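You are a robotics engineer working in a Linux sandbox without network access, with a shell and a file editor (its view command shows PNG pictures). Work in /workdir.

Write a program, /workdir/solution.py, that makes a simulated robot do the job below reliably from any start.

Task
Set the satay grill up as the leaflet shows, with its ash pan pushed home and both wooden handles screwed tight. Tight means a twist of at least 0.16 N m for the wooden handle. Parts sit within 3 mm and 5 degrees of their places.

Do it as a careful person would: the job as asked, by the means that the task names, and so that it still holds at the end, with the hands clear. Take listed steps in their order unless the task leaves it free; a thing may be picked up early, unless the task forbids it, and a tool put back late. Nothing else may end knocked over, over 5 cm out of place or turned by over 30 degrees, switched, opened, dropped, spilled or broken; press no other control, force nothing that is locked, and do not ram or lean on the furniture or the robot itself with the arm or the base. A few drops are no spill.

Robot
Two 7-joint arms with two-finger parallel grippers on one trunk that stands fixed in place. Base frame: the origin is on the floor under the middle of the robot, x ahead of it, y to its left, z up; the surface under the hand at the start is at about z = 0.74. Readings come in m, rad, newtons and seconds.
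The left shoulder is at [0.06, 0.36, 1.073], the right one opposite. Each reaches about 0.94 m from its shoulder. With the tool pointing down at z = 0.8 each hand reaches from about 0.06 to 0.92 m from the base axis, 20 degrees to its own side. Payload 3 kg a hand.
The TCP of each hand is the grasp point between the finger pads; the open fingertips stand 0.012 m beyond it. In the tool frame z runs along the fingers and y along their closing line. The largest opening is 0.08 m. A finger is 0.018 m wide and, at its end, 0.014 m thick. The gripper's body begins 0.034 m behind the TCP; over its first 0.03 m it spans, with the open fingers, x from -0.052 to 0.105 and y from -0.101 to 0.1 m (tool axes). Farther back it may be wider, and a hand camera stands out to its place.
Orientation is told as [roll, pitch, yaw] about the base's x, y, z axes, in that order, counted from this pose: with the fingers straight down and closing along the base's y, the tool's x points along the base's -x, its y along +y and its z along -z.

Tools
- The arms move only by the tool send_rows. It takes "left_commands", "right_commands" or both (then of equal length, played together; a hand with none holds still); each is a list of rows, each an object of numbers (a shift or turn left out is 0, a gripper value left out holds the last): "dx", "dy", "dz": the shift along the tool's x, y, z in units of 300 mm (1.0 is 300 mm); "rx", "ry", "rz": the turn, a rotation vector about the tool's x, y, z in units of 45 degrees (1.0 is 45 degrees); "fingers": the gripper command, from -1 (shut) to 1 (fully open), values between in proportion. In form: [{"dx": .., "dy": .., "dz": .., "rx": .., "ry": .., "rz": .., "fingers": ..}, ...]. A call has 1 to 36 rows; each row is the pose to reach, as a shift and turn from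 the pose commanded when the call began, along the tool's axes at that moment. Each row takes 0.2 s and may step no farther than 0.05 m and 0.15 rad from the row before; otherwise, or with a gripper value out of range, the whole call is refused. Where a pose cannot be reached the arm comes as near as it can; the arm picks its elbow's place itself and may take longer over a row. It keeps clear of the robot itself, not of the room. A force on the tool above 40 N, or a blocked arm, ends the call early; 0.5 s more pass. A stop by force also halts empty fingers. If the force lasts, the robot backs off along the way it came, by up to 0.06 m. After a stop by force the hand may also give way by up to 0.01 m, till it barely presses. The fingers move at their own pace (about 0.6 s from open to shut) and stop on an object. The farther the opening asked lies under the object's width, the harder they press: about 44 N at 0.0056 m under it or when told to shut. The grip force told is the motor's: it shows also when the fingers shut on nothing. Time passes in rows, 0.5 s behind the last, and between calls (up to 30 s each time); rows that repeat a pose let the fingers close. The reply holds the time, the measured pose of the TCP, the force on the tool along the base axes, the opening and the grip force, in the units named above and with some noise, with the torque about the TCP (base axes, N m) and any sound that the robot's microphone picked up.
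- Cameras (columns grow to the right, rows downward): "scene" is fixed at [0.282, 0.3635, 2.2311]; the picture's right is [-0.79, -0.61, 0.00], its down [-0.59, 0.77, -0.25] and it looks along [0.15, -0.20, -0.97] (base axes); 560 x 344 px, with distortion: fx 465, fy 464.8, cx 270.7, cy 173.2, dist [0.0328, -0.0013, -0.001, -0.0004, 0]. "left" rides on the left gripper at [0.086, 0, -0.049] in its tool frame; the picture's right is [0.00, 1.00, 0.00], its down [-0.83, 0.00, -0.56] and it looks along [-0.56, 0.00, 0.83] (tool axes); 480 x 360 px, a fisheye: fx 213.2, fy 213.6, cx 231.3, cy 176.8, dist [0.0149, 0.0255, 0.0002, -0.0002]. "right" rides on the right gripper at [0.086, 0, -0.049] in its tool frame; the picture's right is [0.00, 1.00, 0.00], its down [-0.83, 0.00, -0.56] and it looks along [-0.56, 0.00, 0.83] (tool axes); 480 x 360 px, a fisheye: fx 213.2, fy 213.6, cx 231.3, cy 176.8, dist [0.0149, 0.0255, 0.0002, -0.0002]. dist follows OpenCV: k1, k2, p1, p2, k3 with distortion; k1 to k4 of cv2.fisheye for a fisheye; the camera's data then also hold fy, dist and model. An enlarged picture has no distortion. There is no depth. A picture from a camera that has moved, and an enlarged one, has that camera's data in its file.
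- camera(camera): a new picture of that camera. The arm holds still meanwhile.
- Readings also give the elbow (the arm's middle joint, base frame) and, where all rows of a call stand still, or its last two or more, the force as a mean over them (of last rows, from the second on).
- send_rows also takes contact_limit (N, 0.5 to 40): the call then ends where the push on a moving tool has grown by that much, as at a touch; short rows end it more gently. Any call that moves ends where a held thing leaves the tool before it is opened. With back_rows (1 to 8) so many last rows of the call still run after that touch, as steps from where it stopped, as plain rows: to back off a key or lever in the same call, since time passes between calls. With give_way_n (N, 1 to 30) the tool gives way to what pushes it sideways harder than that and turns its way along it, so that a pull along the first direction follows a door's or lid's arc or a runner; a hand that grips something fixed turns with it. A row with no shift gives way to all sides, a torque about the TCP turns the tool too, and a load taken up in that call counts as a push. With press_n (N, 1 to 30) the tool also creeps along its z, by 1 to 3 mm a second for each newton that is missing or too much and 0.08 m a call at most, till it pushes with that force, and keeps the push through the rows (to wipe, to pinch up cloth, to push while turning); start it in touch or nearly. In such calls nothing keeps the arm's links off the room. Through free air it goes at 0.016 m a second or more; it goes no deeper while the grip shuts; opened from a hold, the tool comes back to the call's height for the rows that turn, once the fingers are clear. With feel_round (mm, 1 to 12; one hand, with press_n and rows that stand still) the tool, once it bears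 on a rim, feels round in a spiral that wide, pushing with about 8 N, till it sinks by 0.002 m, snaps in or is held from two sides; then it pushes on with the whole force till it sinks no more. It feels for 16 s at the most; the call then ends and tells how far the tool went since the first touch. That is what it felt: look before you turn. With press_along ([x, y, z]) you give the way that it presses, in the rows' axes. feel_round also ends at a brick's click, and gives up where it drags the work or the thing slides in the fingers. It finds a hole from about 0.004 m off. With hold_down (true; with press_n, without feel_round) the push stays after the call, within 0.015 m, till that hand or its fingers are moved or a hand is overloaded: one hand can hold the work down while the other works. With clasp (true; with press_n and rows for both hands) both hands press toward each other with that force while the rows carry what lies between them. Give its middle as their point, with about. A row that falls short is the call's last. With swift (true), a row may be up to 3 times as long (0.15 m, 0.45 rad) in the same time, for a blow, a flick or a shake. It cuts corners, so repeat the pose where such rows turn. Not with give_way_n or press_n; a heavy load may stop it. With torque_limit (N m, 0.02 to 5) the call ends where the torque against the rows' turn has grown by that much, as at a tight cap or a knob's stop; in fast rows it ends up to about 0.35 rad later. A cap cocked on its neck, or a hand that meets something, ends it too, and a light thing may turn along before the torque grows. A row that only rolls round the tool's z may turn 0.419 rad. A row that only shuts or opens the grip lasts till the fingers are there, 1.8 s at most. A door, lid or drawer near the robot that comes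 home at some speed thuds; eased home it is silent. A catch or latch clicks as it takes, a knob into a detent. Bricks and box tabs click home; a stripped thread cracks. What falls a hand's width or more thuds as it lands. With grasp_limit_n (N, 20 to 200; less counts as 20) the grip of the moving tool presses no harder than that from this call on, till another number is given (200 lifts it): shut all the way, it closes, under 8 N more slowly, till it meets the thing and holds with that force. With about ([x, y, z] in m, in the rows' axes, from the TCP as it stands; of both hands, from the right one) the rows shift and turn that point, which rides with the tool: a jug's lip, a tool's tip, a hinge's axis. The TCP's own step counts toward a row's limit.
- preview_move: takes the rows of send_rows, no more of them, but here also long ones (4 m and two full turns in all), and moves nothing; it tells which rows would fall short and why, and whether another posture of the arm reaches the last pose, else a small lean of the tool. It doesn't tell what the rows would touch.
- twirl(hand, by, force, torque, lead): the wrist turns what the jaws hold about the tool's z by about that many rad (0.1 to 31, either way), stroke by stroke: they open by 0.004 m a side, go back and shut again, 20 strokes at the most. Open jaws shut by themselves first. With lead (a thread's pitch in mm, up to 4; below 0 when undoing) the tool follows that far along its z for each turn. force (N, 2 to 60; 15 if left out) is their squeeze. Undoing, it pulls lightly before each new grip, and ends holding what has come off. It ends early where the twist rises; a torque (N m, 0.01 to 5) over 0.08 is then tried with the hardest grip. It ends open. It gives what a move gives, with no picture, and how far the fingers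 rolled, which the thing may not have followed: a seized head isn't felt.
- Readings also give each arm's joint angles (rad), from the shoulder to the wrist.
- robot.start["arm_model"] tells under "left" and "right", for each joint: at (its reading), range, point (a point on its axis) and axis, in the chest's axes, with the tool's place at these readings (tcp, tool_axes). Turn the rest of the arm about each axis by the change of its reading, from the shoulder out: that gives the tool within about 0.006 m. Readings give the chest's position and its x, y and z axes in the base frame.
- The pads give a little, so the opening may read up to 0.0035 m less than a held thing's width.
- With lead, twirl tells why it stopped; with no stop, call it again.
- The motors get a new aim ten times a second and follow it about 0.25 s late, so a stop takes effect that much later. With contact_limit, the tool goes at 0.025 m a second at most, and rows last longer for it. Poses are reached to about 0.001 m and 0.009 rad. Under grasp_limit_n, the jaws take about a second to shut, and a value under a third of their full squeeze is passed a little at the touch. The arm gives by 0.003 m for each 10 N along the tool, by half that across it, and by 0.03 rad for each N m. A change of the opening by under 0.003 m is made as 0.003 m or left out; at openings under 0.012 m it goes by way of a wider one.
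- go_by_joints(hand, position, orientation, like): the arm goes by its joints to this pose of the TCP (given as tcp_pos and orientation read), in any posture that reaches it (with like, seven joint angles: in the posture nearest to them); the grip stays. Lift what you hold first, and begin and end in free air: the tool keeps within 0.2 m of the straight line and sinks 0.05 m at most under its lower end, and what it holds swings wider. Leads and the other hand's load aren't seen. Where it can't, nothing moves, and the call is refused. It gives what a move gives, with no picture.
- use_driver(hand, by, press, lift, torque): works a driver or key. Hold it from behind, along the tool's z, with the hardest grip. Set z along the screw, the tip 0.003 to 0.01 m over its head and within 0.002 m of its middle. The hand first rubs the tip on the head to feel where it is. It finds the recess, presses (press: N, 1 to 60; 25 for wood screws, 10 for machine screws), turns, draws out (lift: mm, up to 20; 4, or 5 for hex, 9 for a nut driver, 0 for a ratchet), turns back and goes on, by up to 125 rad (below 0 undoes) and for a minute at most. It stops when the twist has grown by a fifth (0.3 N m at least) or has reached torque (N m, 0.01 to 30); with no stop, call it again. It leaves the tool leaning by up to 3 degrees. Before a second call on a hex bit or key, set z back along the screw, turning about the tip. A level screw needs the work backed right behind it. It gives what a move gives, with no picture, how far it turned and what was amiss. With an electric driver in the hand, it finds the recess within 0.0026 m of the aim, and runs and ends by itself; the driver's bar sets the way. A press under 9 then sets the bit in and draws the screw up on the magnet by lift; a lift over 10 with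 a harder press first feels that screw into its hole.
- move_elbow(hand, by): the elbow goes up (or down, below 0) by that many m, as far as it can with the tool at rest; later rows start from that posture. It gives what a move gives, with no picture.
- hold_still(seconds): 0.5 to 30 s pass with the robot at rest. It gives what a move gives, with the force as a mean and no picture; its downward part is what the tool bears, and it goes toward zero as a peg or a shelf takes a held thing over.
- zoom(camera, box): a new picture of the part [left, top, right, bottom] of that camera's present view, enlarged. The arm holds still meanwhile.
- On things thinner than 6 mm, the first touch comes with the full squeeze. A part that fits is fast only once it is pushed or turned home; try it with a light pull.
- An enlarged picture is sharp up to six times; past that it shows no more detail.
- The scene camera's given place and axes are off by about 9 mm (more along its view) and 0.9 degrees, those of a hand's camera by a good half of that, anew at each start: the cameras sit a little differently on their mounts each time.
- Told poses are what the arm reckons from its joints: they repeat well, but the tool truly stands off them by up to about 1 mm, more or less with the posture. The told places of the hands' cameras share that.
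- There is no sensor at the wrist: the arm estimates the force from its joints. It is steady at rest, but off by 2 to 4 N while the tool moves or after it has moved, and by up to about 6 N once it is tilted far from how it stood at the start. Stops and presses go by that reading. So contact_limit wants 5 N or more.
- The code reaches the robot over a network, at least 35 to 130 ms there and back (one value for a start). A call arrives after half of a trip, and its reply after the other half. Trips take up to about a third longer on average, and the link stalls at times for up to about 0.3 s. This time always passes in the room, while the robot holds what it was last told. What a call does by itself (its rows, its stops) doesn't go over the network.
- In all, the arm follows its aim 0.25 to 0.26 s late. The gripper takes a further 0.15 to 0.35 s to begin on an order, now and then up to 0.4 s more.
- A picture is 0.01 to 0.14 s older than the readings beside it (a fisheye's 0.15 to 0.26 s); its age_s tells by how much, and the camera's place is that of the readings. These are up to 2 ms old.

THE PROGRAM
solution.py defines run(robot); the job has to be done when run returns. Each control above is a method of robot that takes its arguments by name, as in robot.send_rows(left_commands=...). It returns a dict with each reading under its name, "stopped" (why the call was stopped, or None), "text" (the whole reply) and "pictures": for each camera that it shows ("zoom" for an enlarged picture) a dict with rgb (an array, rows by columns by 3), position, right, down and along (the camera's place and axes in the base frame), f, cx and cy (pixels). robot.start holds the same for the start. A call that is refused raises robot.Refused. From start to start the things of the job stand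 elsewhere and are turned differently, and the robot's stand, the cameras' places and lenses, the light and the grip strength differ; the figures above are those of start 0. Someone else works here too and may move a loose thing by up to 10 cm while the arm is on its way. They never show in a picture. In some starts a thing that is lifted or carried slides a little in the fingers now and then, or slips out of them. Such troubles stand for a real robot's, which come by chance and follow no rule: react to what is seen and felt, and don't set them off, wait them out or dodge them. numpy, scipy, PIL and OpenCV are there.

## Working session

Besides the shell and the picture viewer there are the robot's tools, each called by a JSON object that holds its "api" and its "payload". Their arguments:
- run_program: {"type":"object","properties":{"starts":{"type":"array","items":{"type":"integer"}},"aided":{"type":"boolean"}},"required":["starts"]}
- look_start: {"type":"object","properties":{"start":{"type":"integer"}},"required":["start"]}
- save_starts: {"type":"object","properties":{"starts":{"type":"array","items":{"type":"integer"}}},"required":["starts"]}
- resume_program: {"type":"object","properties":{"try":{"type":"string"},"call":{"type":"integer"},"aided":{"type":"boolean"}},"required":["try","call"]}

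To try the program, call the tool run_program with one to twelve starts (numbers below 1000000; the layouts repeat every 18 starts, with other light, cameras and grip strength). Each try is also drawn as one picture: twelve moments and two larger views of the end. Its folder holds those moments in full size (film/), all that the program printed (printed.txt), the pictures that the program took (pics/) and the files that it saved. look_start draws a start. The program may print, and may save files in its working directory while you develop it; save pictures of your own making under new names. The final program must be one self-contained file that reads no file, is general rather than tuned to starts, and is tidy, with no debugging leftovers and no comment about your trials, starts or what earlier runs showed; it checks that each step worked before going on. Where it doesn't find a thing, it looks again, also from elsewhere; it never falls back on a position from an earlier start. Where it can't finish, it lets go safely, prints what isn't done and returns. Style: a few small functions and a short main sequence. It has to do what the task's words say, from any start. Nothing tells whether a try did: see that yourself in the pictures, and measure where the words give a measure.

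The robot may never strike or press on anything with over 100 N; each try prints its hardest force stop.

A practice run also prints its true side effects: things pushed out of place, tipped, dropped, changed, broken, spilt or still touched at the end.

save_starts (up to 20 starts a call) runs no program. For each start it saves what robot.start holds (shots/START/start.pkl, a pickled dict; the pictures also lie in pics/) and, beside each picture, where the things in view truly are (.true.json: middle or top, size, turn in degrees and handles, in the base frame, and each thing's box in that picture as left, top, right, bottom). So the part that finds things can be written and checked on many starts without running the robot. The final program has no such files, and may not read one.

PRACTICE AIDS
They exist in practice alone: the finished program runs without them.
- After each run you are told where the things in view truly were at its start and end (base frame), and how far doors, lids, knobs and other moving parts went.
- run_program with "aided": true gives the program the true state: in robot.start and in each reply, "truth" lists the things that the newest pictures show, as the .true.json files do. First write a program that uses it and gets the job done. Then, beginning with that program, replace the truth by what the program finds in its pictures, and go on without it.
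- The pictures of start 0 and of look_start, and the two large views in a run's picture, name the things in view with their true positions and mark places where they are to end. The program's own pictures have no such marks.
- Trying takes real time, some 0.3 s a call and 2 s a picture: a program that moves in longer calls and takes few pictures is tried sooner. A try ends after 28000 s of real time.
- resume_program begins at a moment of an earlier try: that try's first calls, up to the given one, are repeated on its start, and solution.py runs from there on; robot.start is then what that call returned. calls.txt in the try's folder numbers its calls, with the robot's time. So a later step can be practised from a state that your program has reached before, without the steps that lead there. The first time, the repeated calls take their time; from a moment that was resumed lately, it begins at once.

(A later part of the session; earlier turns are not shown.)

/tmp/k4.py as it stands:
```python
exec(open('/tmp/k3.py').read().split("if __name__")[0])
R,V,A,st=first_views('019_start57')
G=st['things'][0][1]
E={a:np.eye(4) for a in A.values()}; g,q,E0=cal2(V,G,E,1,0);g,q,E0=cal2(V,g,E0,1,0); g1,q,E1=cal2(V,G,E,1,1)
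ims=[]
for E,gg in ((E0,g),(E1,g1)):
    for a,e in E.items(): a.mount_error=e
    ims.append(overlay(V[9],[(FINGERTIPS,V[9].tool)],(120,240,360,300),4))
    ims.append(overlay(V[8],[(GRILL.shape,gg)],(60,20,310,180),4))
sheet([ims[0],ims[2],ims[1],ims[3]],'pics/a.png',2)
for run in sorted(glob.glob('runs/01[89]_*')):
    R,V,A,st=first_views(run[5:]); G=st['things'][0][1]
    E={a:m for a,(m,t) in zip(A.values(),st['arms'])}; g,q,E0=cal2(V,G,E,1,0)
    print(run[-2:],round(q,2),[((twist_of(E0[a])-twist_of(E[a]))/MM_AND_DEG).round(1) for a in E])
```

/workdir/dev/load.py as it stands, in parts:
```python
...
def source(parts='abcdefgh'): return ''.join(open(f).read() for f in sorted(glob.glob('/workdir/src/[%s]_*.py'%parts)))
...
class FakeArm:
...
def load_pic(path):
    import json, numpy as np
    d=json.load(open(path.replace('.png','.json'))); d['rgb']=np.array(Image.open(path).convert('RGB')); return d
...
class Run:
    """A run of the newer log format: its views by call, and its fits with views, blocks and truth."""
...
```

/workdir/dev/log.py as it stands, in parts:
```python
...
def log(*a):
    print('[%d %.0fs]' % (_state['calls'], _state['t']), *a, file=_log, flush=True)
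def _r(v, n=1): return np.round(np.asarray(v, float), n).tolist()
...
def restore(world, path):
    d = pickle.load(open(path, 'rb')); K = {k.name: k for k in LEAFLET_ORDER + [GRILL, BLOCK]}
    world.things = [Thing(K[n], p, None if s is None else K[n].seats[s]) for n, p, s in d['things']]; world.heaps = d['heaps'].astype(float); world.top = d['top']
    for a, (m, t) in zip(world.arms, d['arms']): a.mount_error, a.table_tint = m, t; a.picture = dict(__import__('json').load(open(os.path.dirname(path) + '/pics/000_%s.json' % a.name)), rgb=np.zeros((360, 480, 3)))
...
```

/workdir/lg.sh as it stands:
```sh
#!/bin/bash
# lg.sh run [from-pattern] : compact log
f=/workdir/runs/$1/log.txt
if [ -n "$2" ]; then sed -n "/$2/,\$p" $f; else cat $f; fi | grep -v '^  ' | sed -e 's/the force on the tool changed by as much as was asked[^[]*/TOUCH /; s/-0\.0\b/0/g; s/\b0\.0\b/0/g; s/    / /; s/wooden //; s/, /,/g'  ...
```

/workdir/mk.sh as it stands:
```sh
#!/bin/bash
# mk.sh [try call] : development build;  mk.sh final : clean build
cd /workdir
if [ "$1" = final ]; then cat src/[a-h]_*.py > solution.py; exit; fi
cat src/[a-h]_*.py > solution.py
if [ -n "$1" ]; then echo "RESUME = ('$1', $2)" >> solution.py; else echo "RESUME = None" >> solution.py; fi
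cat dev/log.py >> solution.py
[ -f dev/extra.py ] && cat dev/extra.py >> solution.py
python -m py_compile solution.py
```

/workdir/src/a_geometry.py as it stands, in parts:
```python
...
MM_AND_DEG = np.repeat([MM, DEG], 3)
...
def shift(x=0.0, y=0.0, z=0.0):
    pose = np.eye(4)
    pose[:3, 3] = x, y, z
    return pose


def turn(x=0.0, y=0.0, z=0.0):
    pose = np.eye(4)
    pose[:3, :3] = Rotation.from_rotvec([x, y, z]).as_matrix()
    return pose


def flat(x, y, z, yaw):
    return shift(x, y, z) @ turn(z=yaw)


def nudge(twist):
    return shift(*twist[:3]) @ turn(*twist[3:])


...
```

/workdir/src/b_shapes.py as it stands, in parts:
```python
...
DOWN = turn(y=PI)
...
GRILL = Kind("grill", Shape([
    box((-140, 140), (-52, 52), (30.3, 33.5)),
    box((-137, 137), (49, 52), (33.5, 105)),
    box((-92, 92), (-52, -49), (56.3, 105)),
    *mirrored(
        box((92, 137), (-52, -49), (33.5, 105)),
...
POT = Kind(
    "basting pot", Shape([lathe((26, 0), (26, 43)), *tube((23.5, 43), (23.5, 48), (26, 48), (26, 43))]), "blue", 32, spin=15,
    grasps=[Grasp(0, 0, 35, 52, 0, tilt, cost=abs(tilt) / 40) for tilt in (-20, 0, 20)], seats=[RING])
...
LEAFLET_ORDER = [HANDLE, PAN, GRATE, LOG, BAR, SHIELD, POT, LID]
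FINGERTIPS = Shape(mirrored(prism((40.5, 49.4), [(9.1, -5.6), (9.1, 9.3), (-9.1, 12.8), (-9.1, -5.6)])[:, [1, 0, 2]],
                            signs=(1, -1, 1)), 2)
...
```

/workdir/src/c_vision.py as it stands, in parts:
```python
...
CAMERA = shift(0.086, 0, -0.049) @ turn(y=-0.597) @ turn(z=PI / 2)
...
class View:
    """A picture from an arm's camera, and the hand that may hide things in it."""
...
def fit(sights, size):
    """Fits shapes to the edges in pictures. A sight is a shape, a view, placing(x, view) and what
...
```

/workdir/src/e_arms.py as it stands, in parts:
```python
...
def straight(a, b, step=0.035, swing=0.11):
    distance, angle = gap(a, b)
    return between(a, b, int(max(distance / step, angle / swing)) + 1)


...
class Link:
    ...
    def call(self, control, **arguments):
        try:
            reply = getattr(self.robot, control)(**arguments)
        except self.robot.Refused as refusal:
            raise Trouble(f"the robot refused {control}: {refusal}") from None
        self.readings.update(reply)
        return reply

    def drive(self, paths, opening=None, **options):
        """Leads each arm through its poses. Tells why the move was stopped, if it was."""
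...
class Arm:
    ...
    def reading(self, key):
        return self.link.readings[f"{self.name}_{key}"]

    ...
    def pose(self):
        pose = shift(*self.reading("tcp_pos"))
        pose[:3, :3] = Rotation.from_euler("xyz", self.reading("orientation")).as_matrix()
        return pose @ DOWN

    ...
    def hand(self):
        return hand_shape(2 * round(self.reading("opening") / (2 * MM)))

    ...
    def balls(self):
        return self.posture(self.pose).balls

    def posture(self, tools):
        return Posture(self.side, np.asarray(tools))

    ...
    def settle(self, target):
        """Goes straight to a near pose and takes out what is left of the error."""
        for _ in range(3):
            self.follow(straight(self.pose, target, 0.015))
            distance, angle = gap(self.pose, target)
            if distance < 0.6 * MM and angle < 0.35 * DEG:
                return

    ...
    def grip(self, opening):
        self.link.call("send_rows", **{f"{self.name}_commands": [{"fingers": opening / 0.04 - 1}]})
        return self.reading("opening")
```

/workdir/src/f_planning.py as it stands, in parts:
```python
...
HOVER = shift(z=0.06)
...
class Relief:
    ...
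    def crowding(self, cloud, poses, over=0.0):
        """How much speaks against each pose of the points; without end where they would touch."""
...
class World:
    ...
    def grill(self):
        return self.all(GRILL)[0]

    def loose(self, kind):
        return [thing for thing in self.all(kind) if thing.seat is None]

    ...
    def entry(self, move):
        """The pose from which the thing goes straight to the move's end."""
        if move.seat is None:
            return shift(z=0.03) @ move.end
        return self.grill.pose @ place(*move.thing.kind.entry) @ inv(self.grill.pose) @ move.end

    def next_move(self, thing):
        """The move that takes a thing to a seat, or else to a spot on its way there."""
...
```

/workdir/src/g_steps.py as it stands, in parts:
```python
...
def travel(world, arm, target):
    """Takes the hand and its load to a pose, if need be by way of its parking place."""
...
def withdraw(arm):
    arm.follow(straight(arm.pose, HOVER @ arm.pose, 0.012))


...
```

View /workdir/pics/a.png

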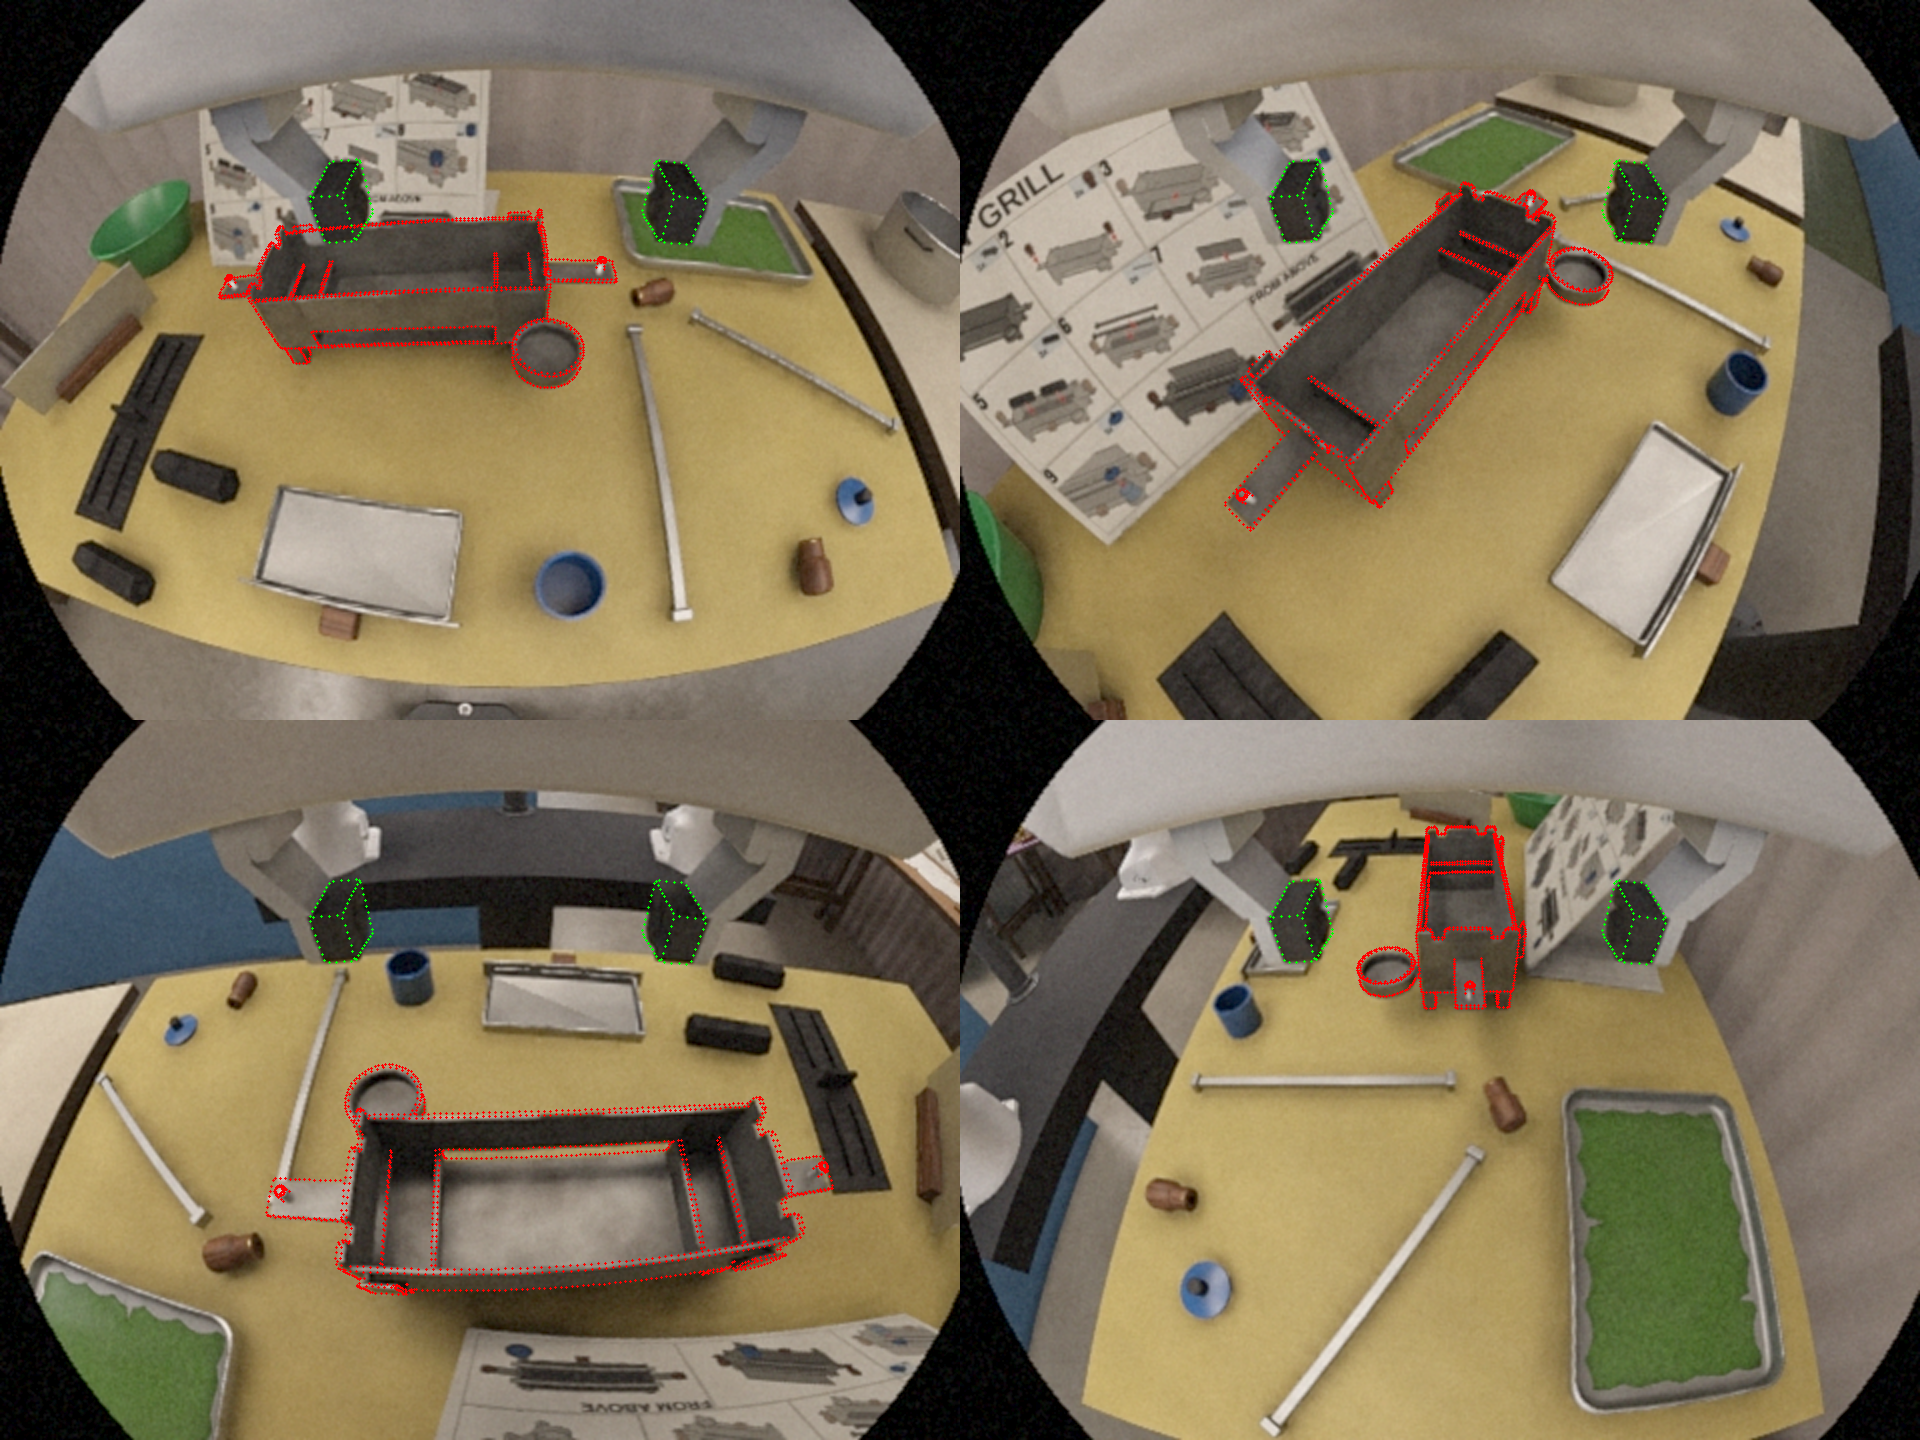

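```bash
cd /workdir && cat >> dev/load.py <<'EOF'

def first_views(run):
    R=Run(run); A={n:FakeArm(n) for n in('left','right')}
    V=[View(load_pic(p),A[p.split('_')[-1][:-4]]) for p in R.pics[:12]]
    st=pickle.load(open(sorted(glob.glob(R.d+'/state*.pkl'))[0],'rb'))
    return R,V,A,st
EOF
cat > /tmp/h.py <<'EOF'
exec(open('/workdir/dev/load.py').read()); exec(source('abcdefg'))
np.set_printoptions(suppress=True,precision=2,linewidth=200)
EOF
(echo "exec(open('/tmp/h.py').read())"; sed -n '2,/return on_table/p' /tmp/k3.py) > /tmp/k3lib.py
sed -i '1s#.*#exec(open("/tmp/k3lib.py").read())#' /tmp/k4.py; python /tmp/k4.py
```

```text
37 0.8 [array([ 1.4,  0.4,  0.4,  0. , -0.2,  0. ]), array([ 1.5,  0.7, -0.3,  0.1, -0.2, -0. ])]
40 0.79 [array([ 2.2, -1.4,  0.6, -0.2, -0.3,  0. ]), array([ 0.3,  1. , -0.4,  0.1, -0. ,  0. ])]
41 0.75 [array([ 1.6, -0.5,  1.2, -0.1, -0.2,  0. ]), array([ 1.4,  1.5, -0.3,  0.1, -0.1, -0.1])]
42 0.81 [array([-0.3,  0.6, -0.8,  0. ,  0. ,  0. ]), array([ 0.1,  0.8, -0.3,  0.1, -0. , -0. ])]
43 0.79 [array([-1.1,  0.7, -1.2,  0.1,  0.2,  0. ]), array([0. , 0.4, 0.8, 0. , 0. , 0. ])]
45 0.77 [array([-1.2,  0.1, -1.5, -0.1,  0.1,  0. ]), array([-0.6,  0.6, -0.6,  0. ,  0.1, -0. ])]
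54 0.79 [array([-0.2,  0.4,  0.2,  0.1,  0. , -0. ]), array([ 1.2,  0.4,  0.2,  0.1, -0.1, -0. ])]
56 0.72 [array([ 0.2, -0.7, -0.2, -0.1, -0. ,  0.1]), array([ 0.8,  0.7,  0.6,  0.1, -0.1,  0. ])]
57 0.8 [array([-0.2, -0. , -0.1, -0.1, -0. , -0.1]), array([-0.5,  1.6, -4. ,  0. ,  0. , -0.1])]
62 0.82 [array([-0.1,  0.1, -0.2,  0. ,  0. ,  0. ]), array([ 0.3,  0. ,  1.1,  0. , -0. ,  0. ])]
64 0.57 [array([ 0.2,  0.4, -0.1,  0. , -0. ,  0. ]), array([ 0.2,  0.1,  0.4,  0. , -0. , -0. ])]
65 0.8 [array([-0.5,  0. , -0.2,  0. ,  0.1,  0. ]), array([ 0.2, -0.2,  0.5, -0. , -0. ,  0. ])]
66 0.81 [array([ 0. ,  0.4,  0. , -0. , -0. ,  0. ]), array([-0.7,  2. , -0.2,  0.2,  0.1,  0. ])]
67 0.84 [array([ 0.4,  0. , -0.4,  0. , -0. ,  0. ]), array([ 1.3,  0. ,  0.6,  0. , -0.2, -0. ])]
68 0.81 [array([-0. ,  0.2,  0.2,  0.1,  0. ,  0. ]), array([-0.4, -0. ,  0.3,  0. ,  0.1,  0. ])]
69 0.77 [array([ 1.5,  0.4,  0.6,  0. , -0.2, -0. ]), array([ 1.2,  1.1, -0.6,  0.1, -0.1, -0. ])]
70 0.8 [array([-0.2,  0.5, -0.2, -0. ,  0. ,  0. ]), array([-0.4,  2.5, -0.6,  0.3,  0. ,  0. ])]
71 0.82 [array([ 1.3,  0.2, -0.4,  0.1, -0.1, -0. ]), array([ 0.3, -0.3,  2.4,  0. ,  0. , -0. ])]
```

View /workdir/pics/a.png

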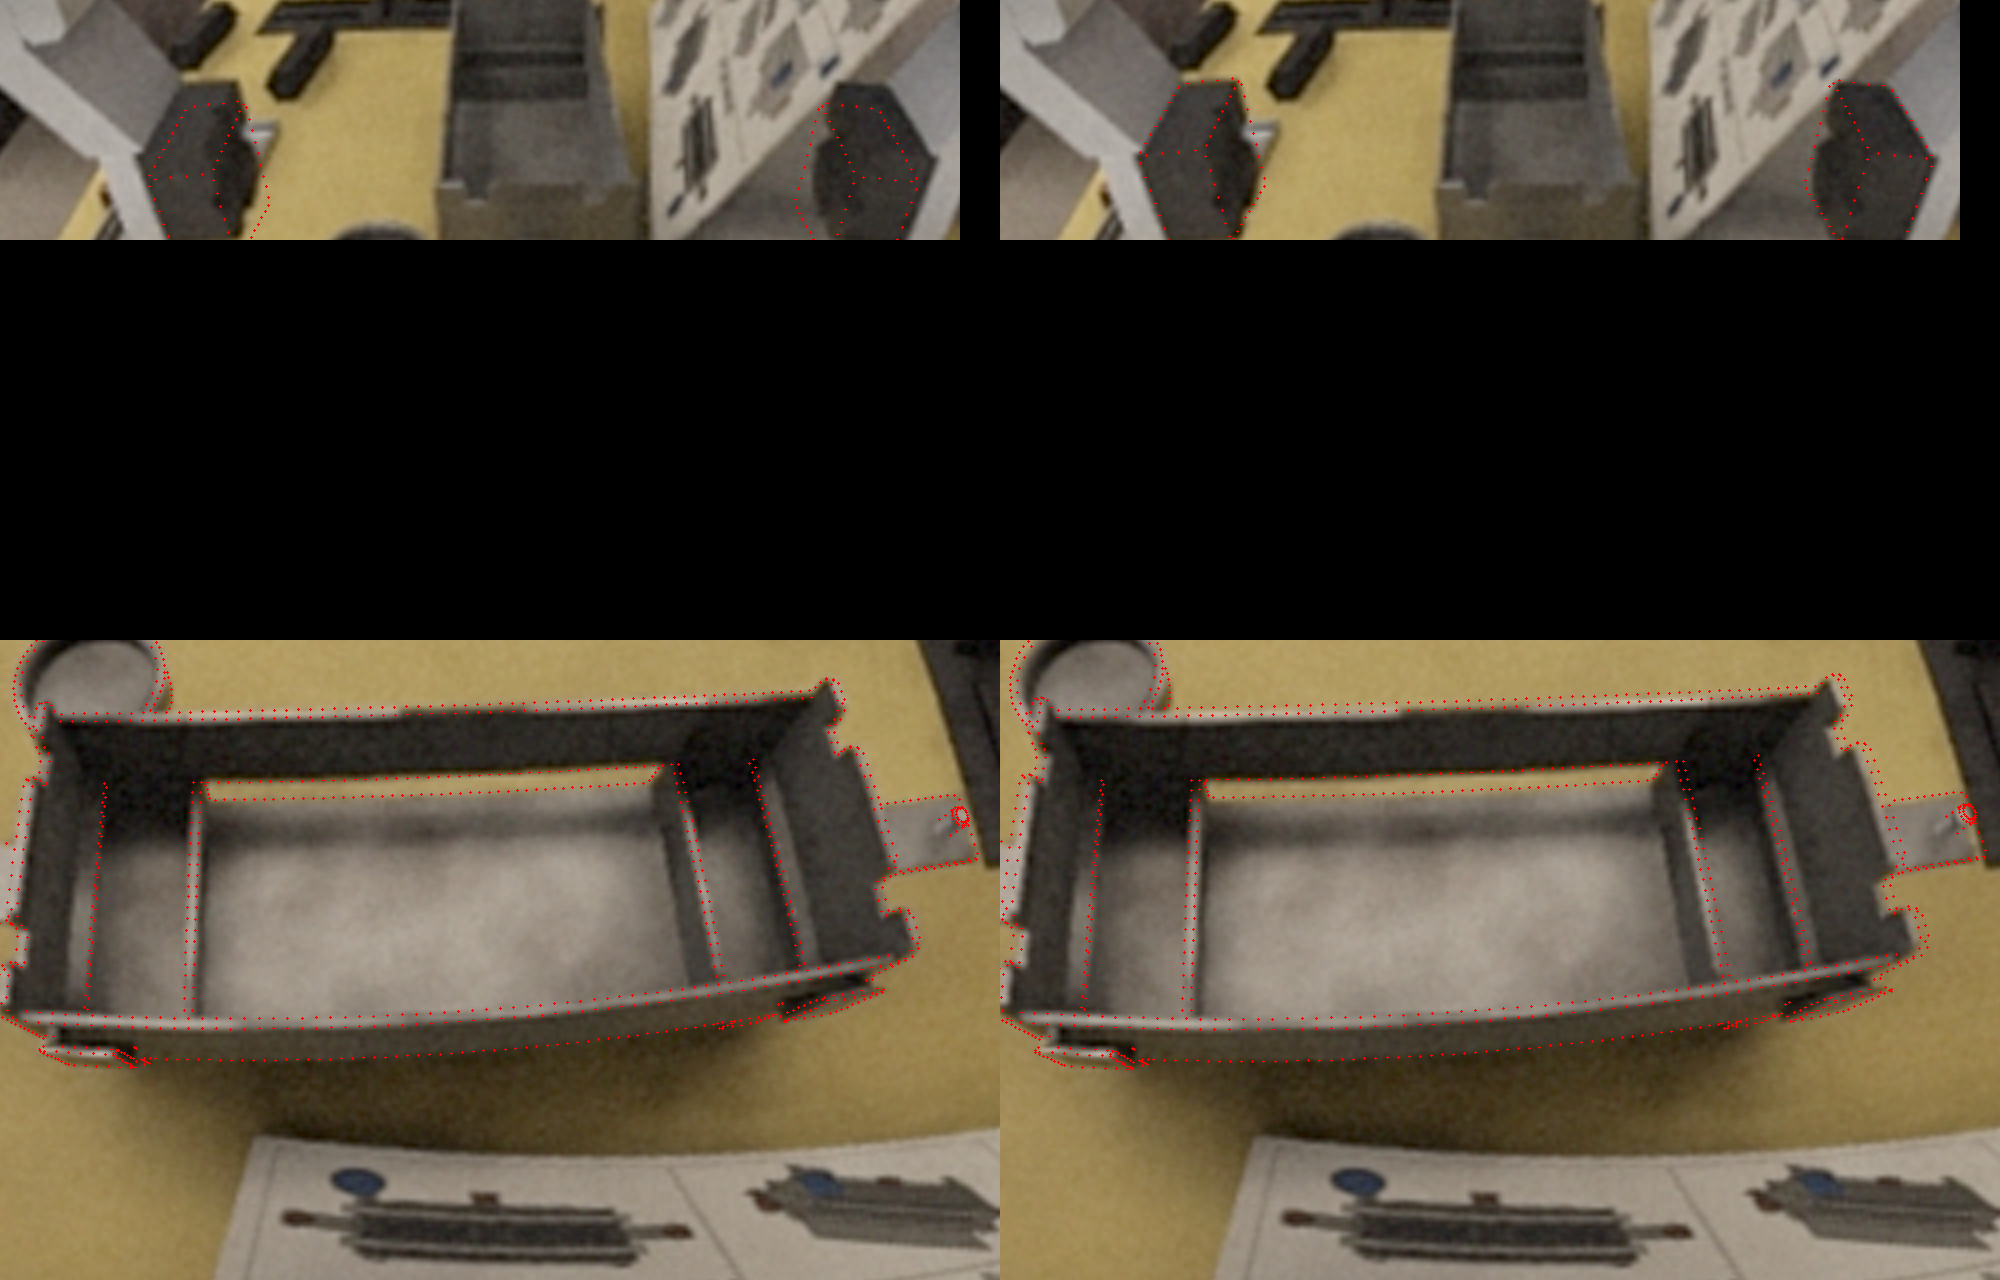

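```bash
cd /workdir && ./lg.sh 019_start57 | grep -v " wide \|stops so far\|UNTWIST" | cut -c1-170 | sed -n 4,34p; cat > /tmp/k5.py <<'EOF'
exec(open('/tmp/h.py').read())
def cal3(views, grill, off=(2,2,2), foc=0.0):
    arms = list(dict.fromkeys(view.arm for view in views))
    spreads = np.array([(4, 4, .01, 0, 0, 1.5)] + [(3.5, 3.5, 6, 0.35, 0.35, 0.35)] * 2+[(*off,0,0,0)]*2) * MM_AND_DEG
    def poses(x): return [nudge(twist) for twist in x[:30].reshape(-1, 6) * spreads]
    def tool_placing(x, view):
        i=arms.index(view.arm); return np.diag([1+foc*x[30+i]]*2+[1,1])@inv(CAMERA @ poses(x)[1 + i])
    def grill_placing(x, view): return tool_placing(x, view) @ inv(poses(x)[3+arms.index(view.arm)]@view.tool) @ grill@poses(x)[0]
    x, share = fit([(GRILL.shape, view, grill_placing, [view.hand]) for view in views] + [(FINGERTIPS, view, tool_placing, []) for view in views], 32)
    return share,(x[:30].reshape(-1,6)*spreads/MM_AND_DEG).round(1),(foc*x[30:]*100).round(1)
for run in sorted(glob.glob('runs/01[89]_*')):
    R,V,A,st=first_views(run[5:]); G=st['things'][0][1]
    q,X,f=cal3(V,G); q2,X2,f2=cal3(V,G,(0,0,0),0.01)
    print(run[-2:],round(q,2),X[1:3,2],X[3,:3],X[4,:3],'|',round(q2,2),f2)
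EOF
python /tmp/k5.py
```

```text
[28 69s] CARRY_GRILL
[34 111s] fit refit grill q 0.67 chg [-0.5,0.1,0,0,0,0] err [-0.1,-0.6,0] tilt 0/0 yaw -89.0/-88.4
[48 131s] fit refit grill q 0.69 chg [0.5,-0.8,0,0,0,0.1] err [-0.6,-0.7,0] tilt 0/0 yaw -100.0/-99.9
[48 131s] PICK handle right grasp [8] from [0.472,-0.378,0.756] to [0.585,-0.087,0.797] spot dq [[-0.5,0.6],[-0.5,0.6]]
[53 145s] fit refit handle q 0.72 chg [-1.3,0.1,0,0,0,0.4] err [2.4,-0.7,0] tilt 90/90.0 yaw -3.0/-32.0
[56 147s] fit refit handle q 0.58 chg [-0.5,0.1,0,0,0,0.3] err [1.9,-0.5,0] tilt 90/90.0 yaw -3.0/-31.6
[60 153s] fit refit_load handle q 0.82 chg [-0.1,-0.3,2.3,0,0.9,0] err [2.4,-0.8,-3.1] tilt 90/88.9 yaw 13.0/-2.6
[60 153s] PUT_ASIDE
[62 160s] fit refit_load handle q 0.83 chg [0.5,-0.2,1.8,0,0.2,0] err [3.5,-2.4,-2.1] tilt 1/0.2 yaw 140.0/140.3
[68 168s] PICK handle right grasp [0] from [0.585,-0.087,0.797] to [0.662,-0.16,0.82] seat dq [[-0.2,0.2],[-0.5,0.5]]
[71 176s] fit refit handle q 0.50 chg [-4.7,1.8,0,0,0,0] err [0.5,-1.8,-0.6] tilt 0/0 yaw 140.0/20.1
[75 180s] fit refit handle q 0.44 chg [0.7,1.5,0,0,0,0] err [1.2,-0.3,-0.6] tilt 0/0 yaw 140.0/20.1
[75 180s] TROUBLE in pick the handle is no longer where it was
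[75 180s] LET_GO
[79 185s] SURVEY
[109 262s]   found [('grill',''),('grate',''),('pan',''),('log',''),('log',''),('pot',''),('lid',''),('handle',''),('bar',''),('bar',''),('block',''),('shield','')] [[-2.
[109 262s] PICK handle right grasp [8] from [0.761,-0.241,0.756] to [0.585,-0.087,0.797] spot dq [[-0.8,0.7],[0.1,0]]
[112 298s] fit refit handle q 0.54 chg [0.8,-0.3,0,0,0,-0.5] err [1.0,-0.8,0] tilt 90/90.0 yaw 110.0/81.4
[116 301s] fit refit handle q 0.43 chg [1.2,-0.5,0,0,0,-0.6] err [2.2,-1.3,0] tilt 90/90.0 yaw 110.0/80.8
[116 301s] TROUBLE in pick the handle is no longer where it was
[116 301s] LET_GO
[120 307s] SURVEY
[150 382s]   found [('grill',''),('grate',''),('pan',''),('log',''),('log',''),('pot',''),('lid',''),('handle',''),('handle',''),('bar',''),('bar',''),('block',''),('shie
[150 382s] PICK handle right grasp [8] from [0.761,-0.241,0.756] to [0.585,-0.087,0.797] spot dq [[0,0],[0.1,0]]
[153 418s] fit refit handle q 0.66 chg [1.1,-0.5,0,0,0,0.2] err [1.2,-0.8,0] tilt 90/90.0 yaw 110.0/81.8
[155 419s] fit refit handle q 0.49 chg [0.1,-0.3,0,0,0,-0.4] err [1.3,-1.1,0] tilt 90/90.0 yaw 110.0/81.5
[159 425s] fit refit_load handle q 0.49 chg [0.3,-0.7,0.7,0,-0.2,0] err [1.6,-0.8,-0.8] tilt 90/90.4 yaw 14.0/-41.3
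[159 425s] PUT_ASIDE
[161 430s] fit refit_load handle q 0.38 chg [0.5,-0.1,0.8,0,-0.1,0] err [4.2,-1.8,-17.7] tilt 3/0.3 yaw 139.0/140.1
[165 435s] send_rows {'contact_limit': 10} stopped in row 3 (right hand): TOUCH [([4.1,-0.7,21.1],0.023)]
[165 435s] TROUBLE in put_aside the handle could not be put down
37 0.8 [-2.8  4.6] [-0.7  0.5 -0.2] [ 0.8 -0.5  0.3] | 0.8 [0.1 0.1]
40 0.79 [-9.  -3.8] [-0.1 -0.8 -0.2] [0.1 0.8 0.1] | 0.79 [-0.2  0.1]
41 0.76 [ 1.7 -3.6] [-0.5  1.1  0.2] [ 0.5 -1.1  0.3] | 0.75 [0.3 0.3]
42 0.81 [-0.3 11.1] [ 0.5 -0.1  0. ] [-0.5  0.1 -0.1] | 0.81 [-0.   0.3]
43 0.78 [-3.7 -4.8] [0.4 1.  0.3] [-0.4 -1.  -0.3] | 0.78 [-0.1  0.8]
45 0.78 [1.7 9.4] [ 0.6 -0.9  0.3] [-0.6  0.9 -0. ] | 0.77 [-0.4 -0. ]
54 0.79 [-3.8 -0.4] [-0.1  0.7 -0. ] [ 0.2 -0.7  0.2] | 0.79 [0.2 0.3]
56 0.72 [3.  3.1] [ 0.1  0.3 -0.1] [-0.1 -0.3 -0.6] | 0.72 [0.1 0.6]
57 0.76 [ -5.9 -15.3] [ 0.6 -0.3  2. ] [-0.6  0.3  3.9] | 0.79 [ 0.2 -1.6]
62 0.81 [-5.2 -5.8] [-0.1  0.7  0.5] [ 0.2 -0.7  0.1] | 0.82 [-0.1  0.7]
64 0.58 [-1.3  2.1] [-0.  -0.7  0.3] [ 0.   0.7 -0.3] | 0.58 [-0.1  0.3]
65 0.8 [6.7 5.2] [0.3 0.2 0.1] [-0.4 -0.2 -0.1] | 0.8 [-0.1  0.2]
66 0.8 [-1.1 -1.6] [ 0.5  0.2 -0.6] [-0.5 -0.2  1.2] | 0.8 [0.2 0.7]
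67 0.82 [5.5 1. ] [-0.3  0.3  0.7] [ 0.3 -0.3 -0.3] | 0.82 [-0.2  0.4]
68 0.81 [6.9 3.5] [ 0.3 -0.2 -0.3] [-0.3  0.2 -0.1] | 0.81 [0.1 0.1]
69 0.74 [3.5 0.2] [-0.9  0.3 -0.3] [ 1.  -0.3  2.4] | 0.75 [0.3 0.2]
70 0.79 [6.6 0.7] [ 0.7  0.4 -0.2] [-0.7 -0.4  0.7] | 0.79 [0.1 0.4]
71 0.81 [0.3 1.4] [-1.   0.5  0.6] [ 1.1 -0.5 -1. ] | 0.8 [-0.4  0.8]
```

```bash
cd /workdir && cat > dev/extra.py <<'EOF'

def elbow_log(tag, arm):
    p = arm.posture(arm.pose); e = np.array(arm.reading('elbow'))
    log('ELBOW', tag, arm.name, _r(arm.reading('joint angles'), 1), 'dq', _r(arm.reading('joint angles') - p.joints)[:3], 'de', _r((e - p.balls[0]) * 100, 0))
def set_up(world):
    s = int(os.getcwd().split('start')[-1])
    restore(world, '/workdir/runs/019_start%d/state028.pkl' % s)
    relief = world.relief()
    for arm in world.arms:
        if s in (69, 71): arm.parked = flat(0.5, 0.03 + arm.side * 0.6, 1.04, -arm.side * 1.2) @ DOWN @ turn(y=-0.35)
        arm.parked_balls = arm.posture(arm.parked).balls
        travel(world, arm, arm.parked); elbow_log('park', arm)
    for arm in world.arms:
        arm.grip(0.014)
        spots = [p for p in world.spots(POT, relief) if relief.crowding(arm.hand.cloud, shift(z=0.03) @ p @ DOWN) == 0]
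        for goal in ((0.55, 0.25 * arm.side), (0.75, 0.2 * arm.side)):
            p = min(spots, key=lambda p: norm(p[:2, 3] - goal))
            travel(world, arm, shift(z=0.03) @ p @ DOWN); arm.settle(shift(z=0.02) @ p @ DOWN)
            arm.link.drive({arm: straight(arm.pose, shift(z=0.004) @ p @ DOWN, 0.001)}, contact_limit=5)
            log('TOUCH', arm.name, _r(arm.pose[:3, 3] * 1000), arm.reading('contact_force')); withdraw(arm)
        travel(world, arm, arm.parked); elbow_log('park', arm)
    for kind in LEAFLET_ORDER:
        for thing in world.loose(kind)[:1]:
            move = world.next_move(thing)[1]
            if not move: continue
            arm = move.arm
            try:
                travel(world, arm, HOVER @ move.start @ move.grasp.taking); elbow_log('over ' + kind.name, arm)
                travel(world, arm, HOVER @ world.entry(move) @ move.grasp.pose); elbow_log('end', arm)
                if arm.posture(arm.pose).balls[0][2] - arm.reading('elbow')[2] > 0.02:
                    arm.link.call('move_elbow', hand=arm.name, by=0.2); elbow_log('raised', arm)
                travel(world, arm, arm.parked); elbow_log('park', arm)
                if arm.posture(arm.pose).balls[0][2] - arm.reading('elbow')[2] > 0.02:
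                    arm.link.call('move_elbow', hand=arm.name, by=0.2); elbow_log('raised', arm)
            except Trouble as e: log(e)
EOF
./mk.sh
```

```text
(no output)
```

{"api": "run_program", "payload": {"starts": [57,66,69,71], "aided": true}}

```text
start 57: the program ran to its end; ended at 189 s after 57 calls; force stops 0; side effects: none; picture: runs/020_start57/film.png
truly, at the start (base frame, m): satay grill middle [0.702, 0.014, 0.798], turned -89.0 degrees; ash pan middle [0.463, 0.04, 0.752], turned -95.0 degrees; fire grate middle [0.591, 0.361, 0.757], turned -4.0 degrees; charcoal log middle [0.412, 0.304, 0.757], turned -98.0 degrees; skewer bar middle [0.662, -0.44, 0.749], turned 57.0 degrees; charcoal log middle [0.529, 0.226, 0.757], turned -98.0 degrees; skewer bar middle [0.57, -0.234, 0.749], turned 1.0 degrees; wind shield middle [0.685, 0.502, 0.788], turned -33.0 degrees; basting pot middle [0.452, -0.138, 0.764], turned -132.0 degrees; basting pot lid middle [0.501, -0.459, 0.755], turned 103.0 degrees; wooden handle middle [0.77, -0.265, 0.756], turned 110.0 degrees; wooden handle middle [0.442, -0.376, 0.756], turned -3.0 degrees; grill leaflet middle [0.931, 0.14, 0.873], turned -96.0 degrees
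truly, at the end (base frame, m): satay grill middle [0.702, 0.014, 0.798], turned -89.0 degrees; ash pan middle [0.536, -0.024, 0.752], turned -94.0 degrees; fire grate middle [0.591, 0.361, 0.757], turned -4.0 degrees; charcoal log middle [0.412, 0.304, 0.757], turned -98.0 degrees; skewer bar middle [0.662, -0.44, 0.749], turned 57.0 degrees; charcoal log middle [0.529, 0.226, 0.757], turned -98.0 degrees; skewer bar middle [0.57, -0.234, 0.749], turned 1.0 degrees; wind shield middle [0.685, 0.502, 0.788], turned -33.0 degrees; basting pot middle [0.452, -0.138, 0.764], turned -132.0 degrees; basting pot lid middle [0.501, -0.459, 0.755], turned 103.0 degrees; wooden handle middle [0.77, -0.265, 0.756], turned 110.0 degrees; wooden handle middle [0.442, -0.376, 0.756], turned -3.0 degrees; slotted block middle [0.685, 0.502, 0.753], turned -123.0 degrees

start 66: the program ran to its end; ended at 187 s after 51 calls; force stops 0; side effects: none; picture: runs/020_start66/film.png
truly, at the start (base frame, m): satay grill middle [0.676, 0.174, 0.798], turned -91.0 degrees; ash pan middle [0.478, 0.159, 0.752], turned -83.0 degrees; fire grate middle [0.601, 0.468, 0.757], turned -1.0 degrees; charcoal log middle [0.429, 0.36, 0.757], turned 21.0 degrees; skewer bar middle [0.743, -0.095, 0.749], turned 3.0 degrees; charcoal log middle [0.526, 0.347, 0.757], turned -88.0 degrees; skewer bar middle [0.561, -0.166, 0.749], turned -1.0 degrees; wind shield middle [0.527, 0.583, 0.788], turned -20.0 degrees; basting pot middle [0.47, -0.035, 0.764], turned -68.0 degrees; basting pot lid middle [0.595, -0.26, 0.755], turned 175.0 degrees; wooden handle middle [0.674, -0.23, 0.756], turned 106.0 degrees; wooden handle middle [0.497, -0.311, 0.756], turned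 -33.0 degrees; slotted block middle [0.527, 0.583, 0.753], turned -110.0 degrees
truly, at the end (base frame, m): satay grill middle [0.676, 0.174, 0.798], turned -91.0 degrees; ash pan middle [0.478, 0.159, 0.752], turned -83.0 degrees; fire grate middle [0.601, 0.468, 0.757], turned -1.0 degrees; charcoal log middle [0.429, 0.36, 0.757], turned 21.0 degrees; skewer bar middle [0.743, -0.095, 0.749], turned 3.0 degrees; charcoal log middle [0.526, 0.347, 0.757], turned -88.0 degrees; skewer bar middle [0.561, -0.166, 0.749], turned -1.0 degrees; wind shield middle [0.527, 0.583, 0.788], turned -20.0 degrees; basting pot middle [0.439, -0.094, 0.764], turned -70.0 degrees; basting pot lid middle [0.595, -0.26, 0.755], turned 175.0 degrees; wooden handle middle [0.674, -0.23, 0.756], turned 106.0 degrees; wooden handle middle [0.497, -0.311, 0.756], turned -33.0 degrees; slotted block middle [0.527, 0.583, 0.753], turned -110.0 degrees

start 69: the program ran to its end; ended at 200 s after 59 calls; force stops 0; side effects: none; picture: runs/020_start69/film.png
truly, at the start (base frame, m): satay grill middle [0.714, 0.1, 0.798], turned -88.0 degrees; ash pan middle [0.521, 0.095, 0.752], turned -86.0 degrees; fire grate middle [0.598, 0.409, 0.757], turned 1.0 degrees; charcoal log middle [0.481, 0.277, 0.757], turned -85.0 degrees; skewer bar middle [0.595, -0.189, 0.749], turned 3.0 degrees; charcoal log middle [0.559, 0.28, 0.757], turned -103.0 degrees; skewer bar middle [0.739, -0.372, 0.749], turned -106.0 degrees; wind shield middle [0.714, 0.548, 0.788], turned -13.0 degrees; basting pot middle [0.465, -0.121, 0.764], turned 8.0 degrees; basting pot lid middle [0.564, -0.385, 0.755], turned -179.0 degrees; wooden handle middle [0.602, -0.288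, 0.756], turned 147.0 degrees; wooden handle middle [0.441, -0.336, 0.756], turned -136.0 degrees
truly, at the end (base frame, m): satay grill middle [0.714, 0.1, 0.798], turned -88.0 degrees; ash pan middle [0.575, 0.08, 0.752], turned -86.0 degrees; fire grate middle [0.598, 0.409, 0.757], turned 1.0 degrees; charcoal log middle [0.481, 0.277, 0.757], turned -85.0 degrees; skewer bar middle [0.595, -0.189, 0.749], turned 3.0 degrees; charcoal log middle [0.559, 0.28, 0.757], turned -103.0 degrees; skewer bar middle [0.739, -0.372, 0.749], turned -106.0 degrees; wind shield middle [0.714, 0.548, 0.788], turned -13.0 degrees; basting pot middle [0.465, -0.121, 0.764], turned 8.0 degrees; basting pot lid middle [0.564, -0.385, 0.755], turned -179.0 degrees; wooden handle middle [0.602, -0.288, 0.756], turned 147.0 degrees; wooden handle middle [0.441, -0.336, 0.756], turned -136.0 degrees; slotted block middle [0.714, 0.548, 0.753], turned -103.0 degrees

start 71: the program ran to its end; ended at 163 s after 44 calls; force stops 0; side effects: none; picture: runs/020_start71/film.png
truly, at the start (base frame, m): satay grill middle [0.586, 0.2, 0.798], turned -90.0 degrees; ash pan middle [0.419, 0.165, 0.752], turned -89.0 degrees; fire grate middle [0.509, 0.521, 0.757], turned 2.0 degrees; charcoal log middle [0.408, 0.369, 0.757], turned 87.0 degrees; skewer bar middle [0.558, -0.074, 0.749], turned -5.0 degrees; charcoal log middle [0.471, 0.401, 0.757], turned -88.0 degrees; skewer bar middle [0.363, -0.271, 0.749], turned 88.0 degrees; wind shield middle [0.48, 0.641, 0.788], turned -9.0 degrees; basting pot middle [0.711, -0.161, 0.764], turned 126.0 degrees; basting pot lid middle [0.575, -0.315, 0.755], turned -94.0 degrees; wooden handle middle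 [0.519, -0.16, 0.756], turned -42.0 degrees; wooden handle middle [0.715, 0.172, 0.756], turned 25.0 degrees; satay tray middle [0.87, -0.25, 0.751], turned -93.0 degrees
truly, at the end (base frame, m): satay grill middle [0.586, 0.2, 0.798], turned -90.0 degrees; ash pan middle [0.419, 0.165, 0.752], turned -89.0 degrees; fire grate middle [0.509, 0.521, 0.757], turned 2.0 degrees; charcoal log middle [0.408, 0.369, 0.757], turned 87.0 degrees; skewer bar middle [0.558, -0.074, 0.749], turned -5.0 degrees; charcoal log middle [0.471, 0.401, 0.757], turned -88.0 degrees; skewer bar middle [0.363, -0.271, 0.749], turned 88.0 degrees; wind shield middle [0.48, 0.641, 0.788], turned -9.0 degrees; basting pot middle [0.711, -0.161, 0.764], turned 126.0 degrees; basting pot lid middle [0.575, -0.315, 0.755], turned -94.0 degrees; wooden handle middle [0.519, -0.16, 0.756], turned -42.0 degrees; slotted block middle [0.48, 0.641, 0.753], turned -99.0 degrees
```

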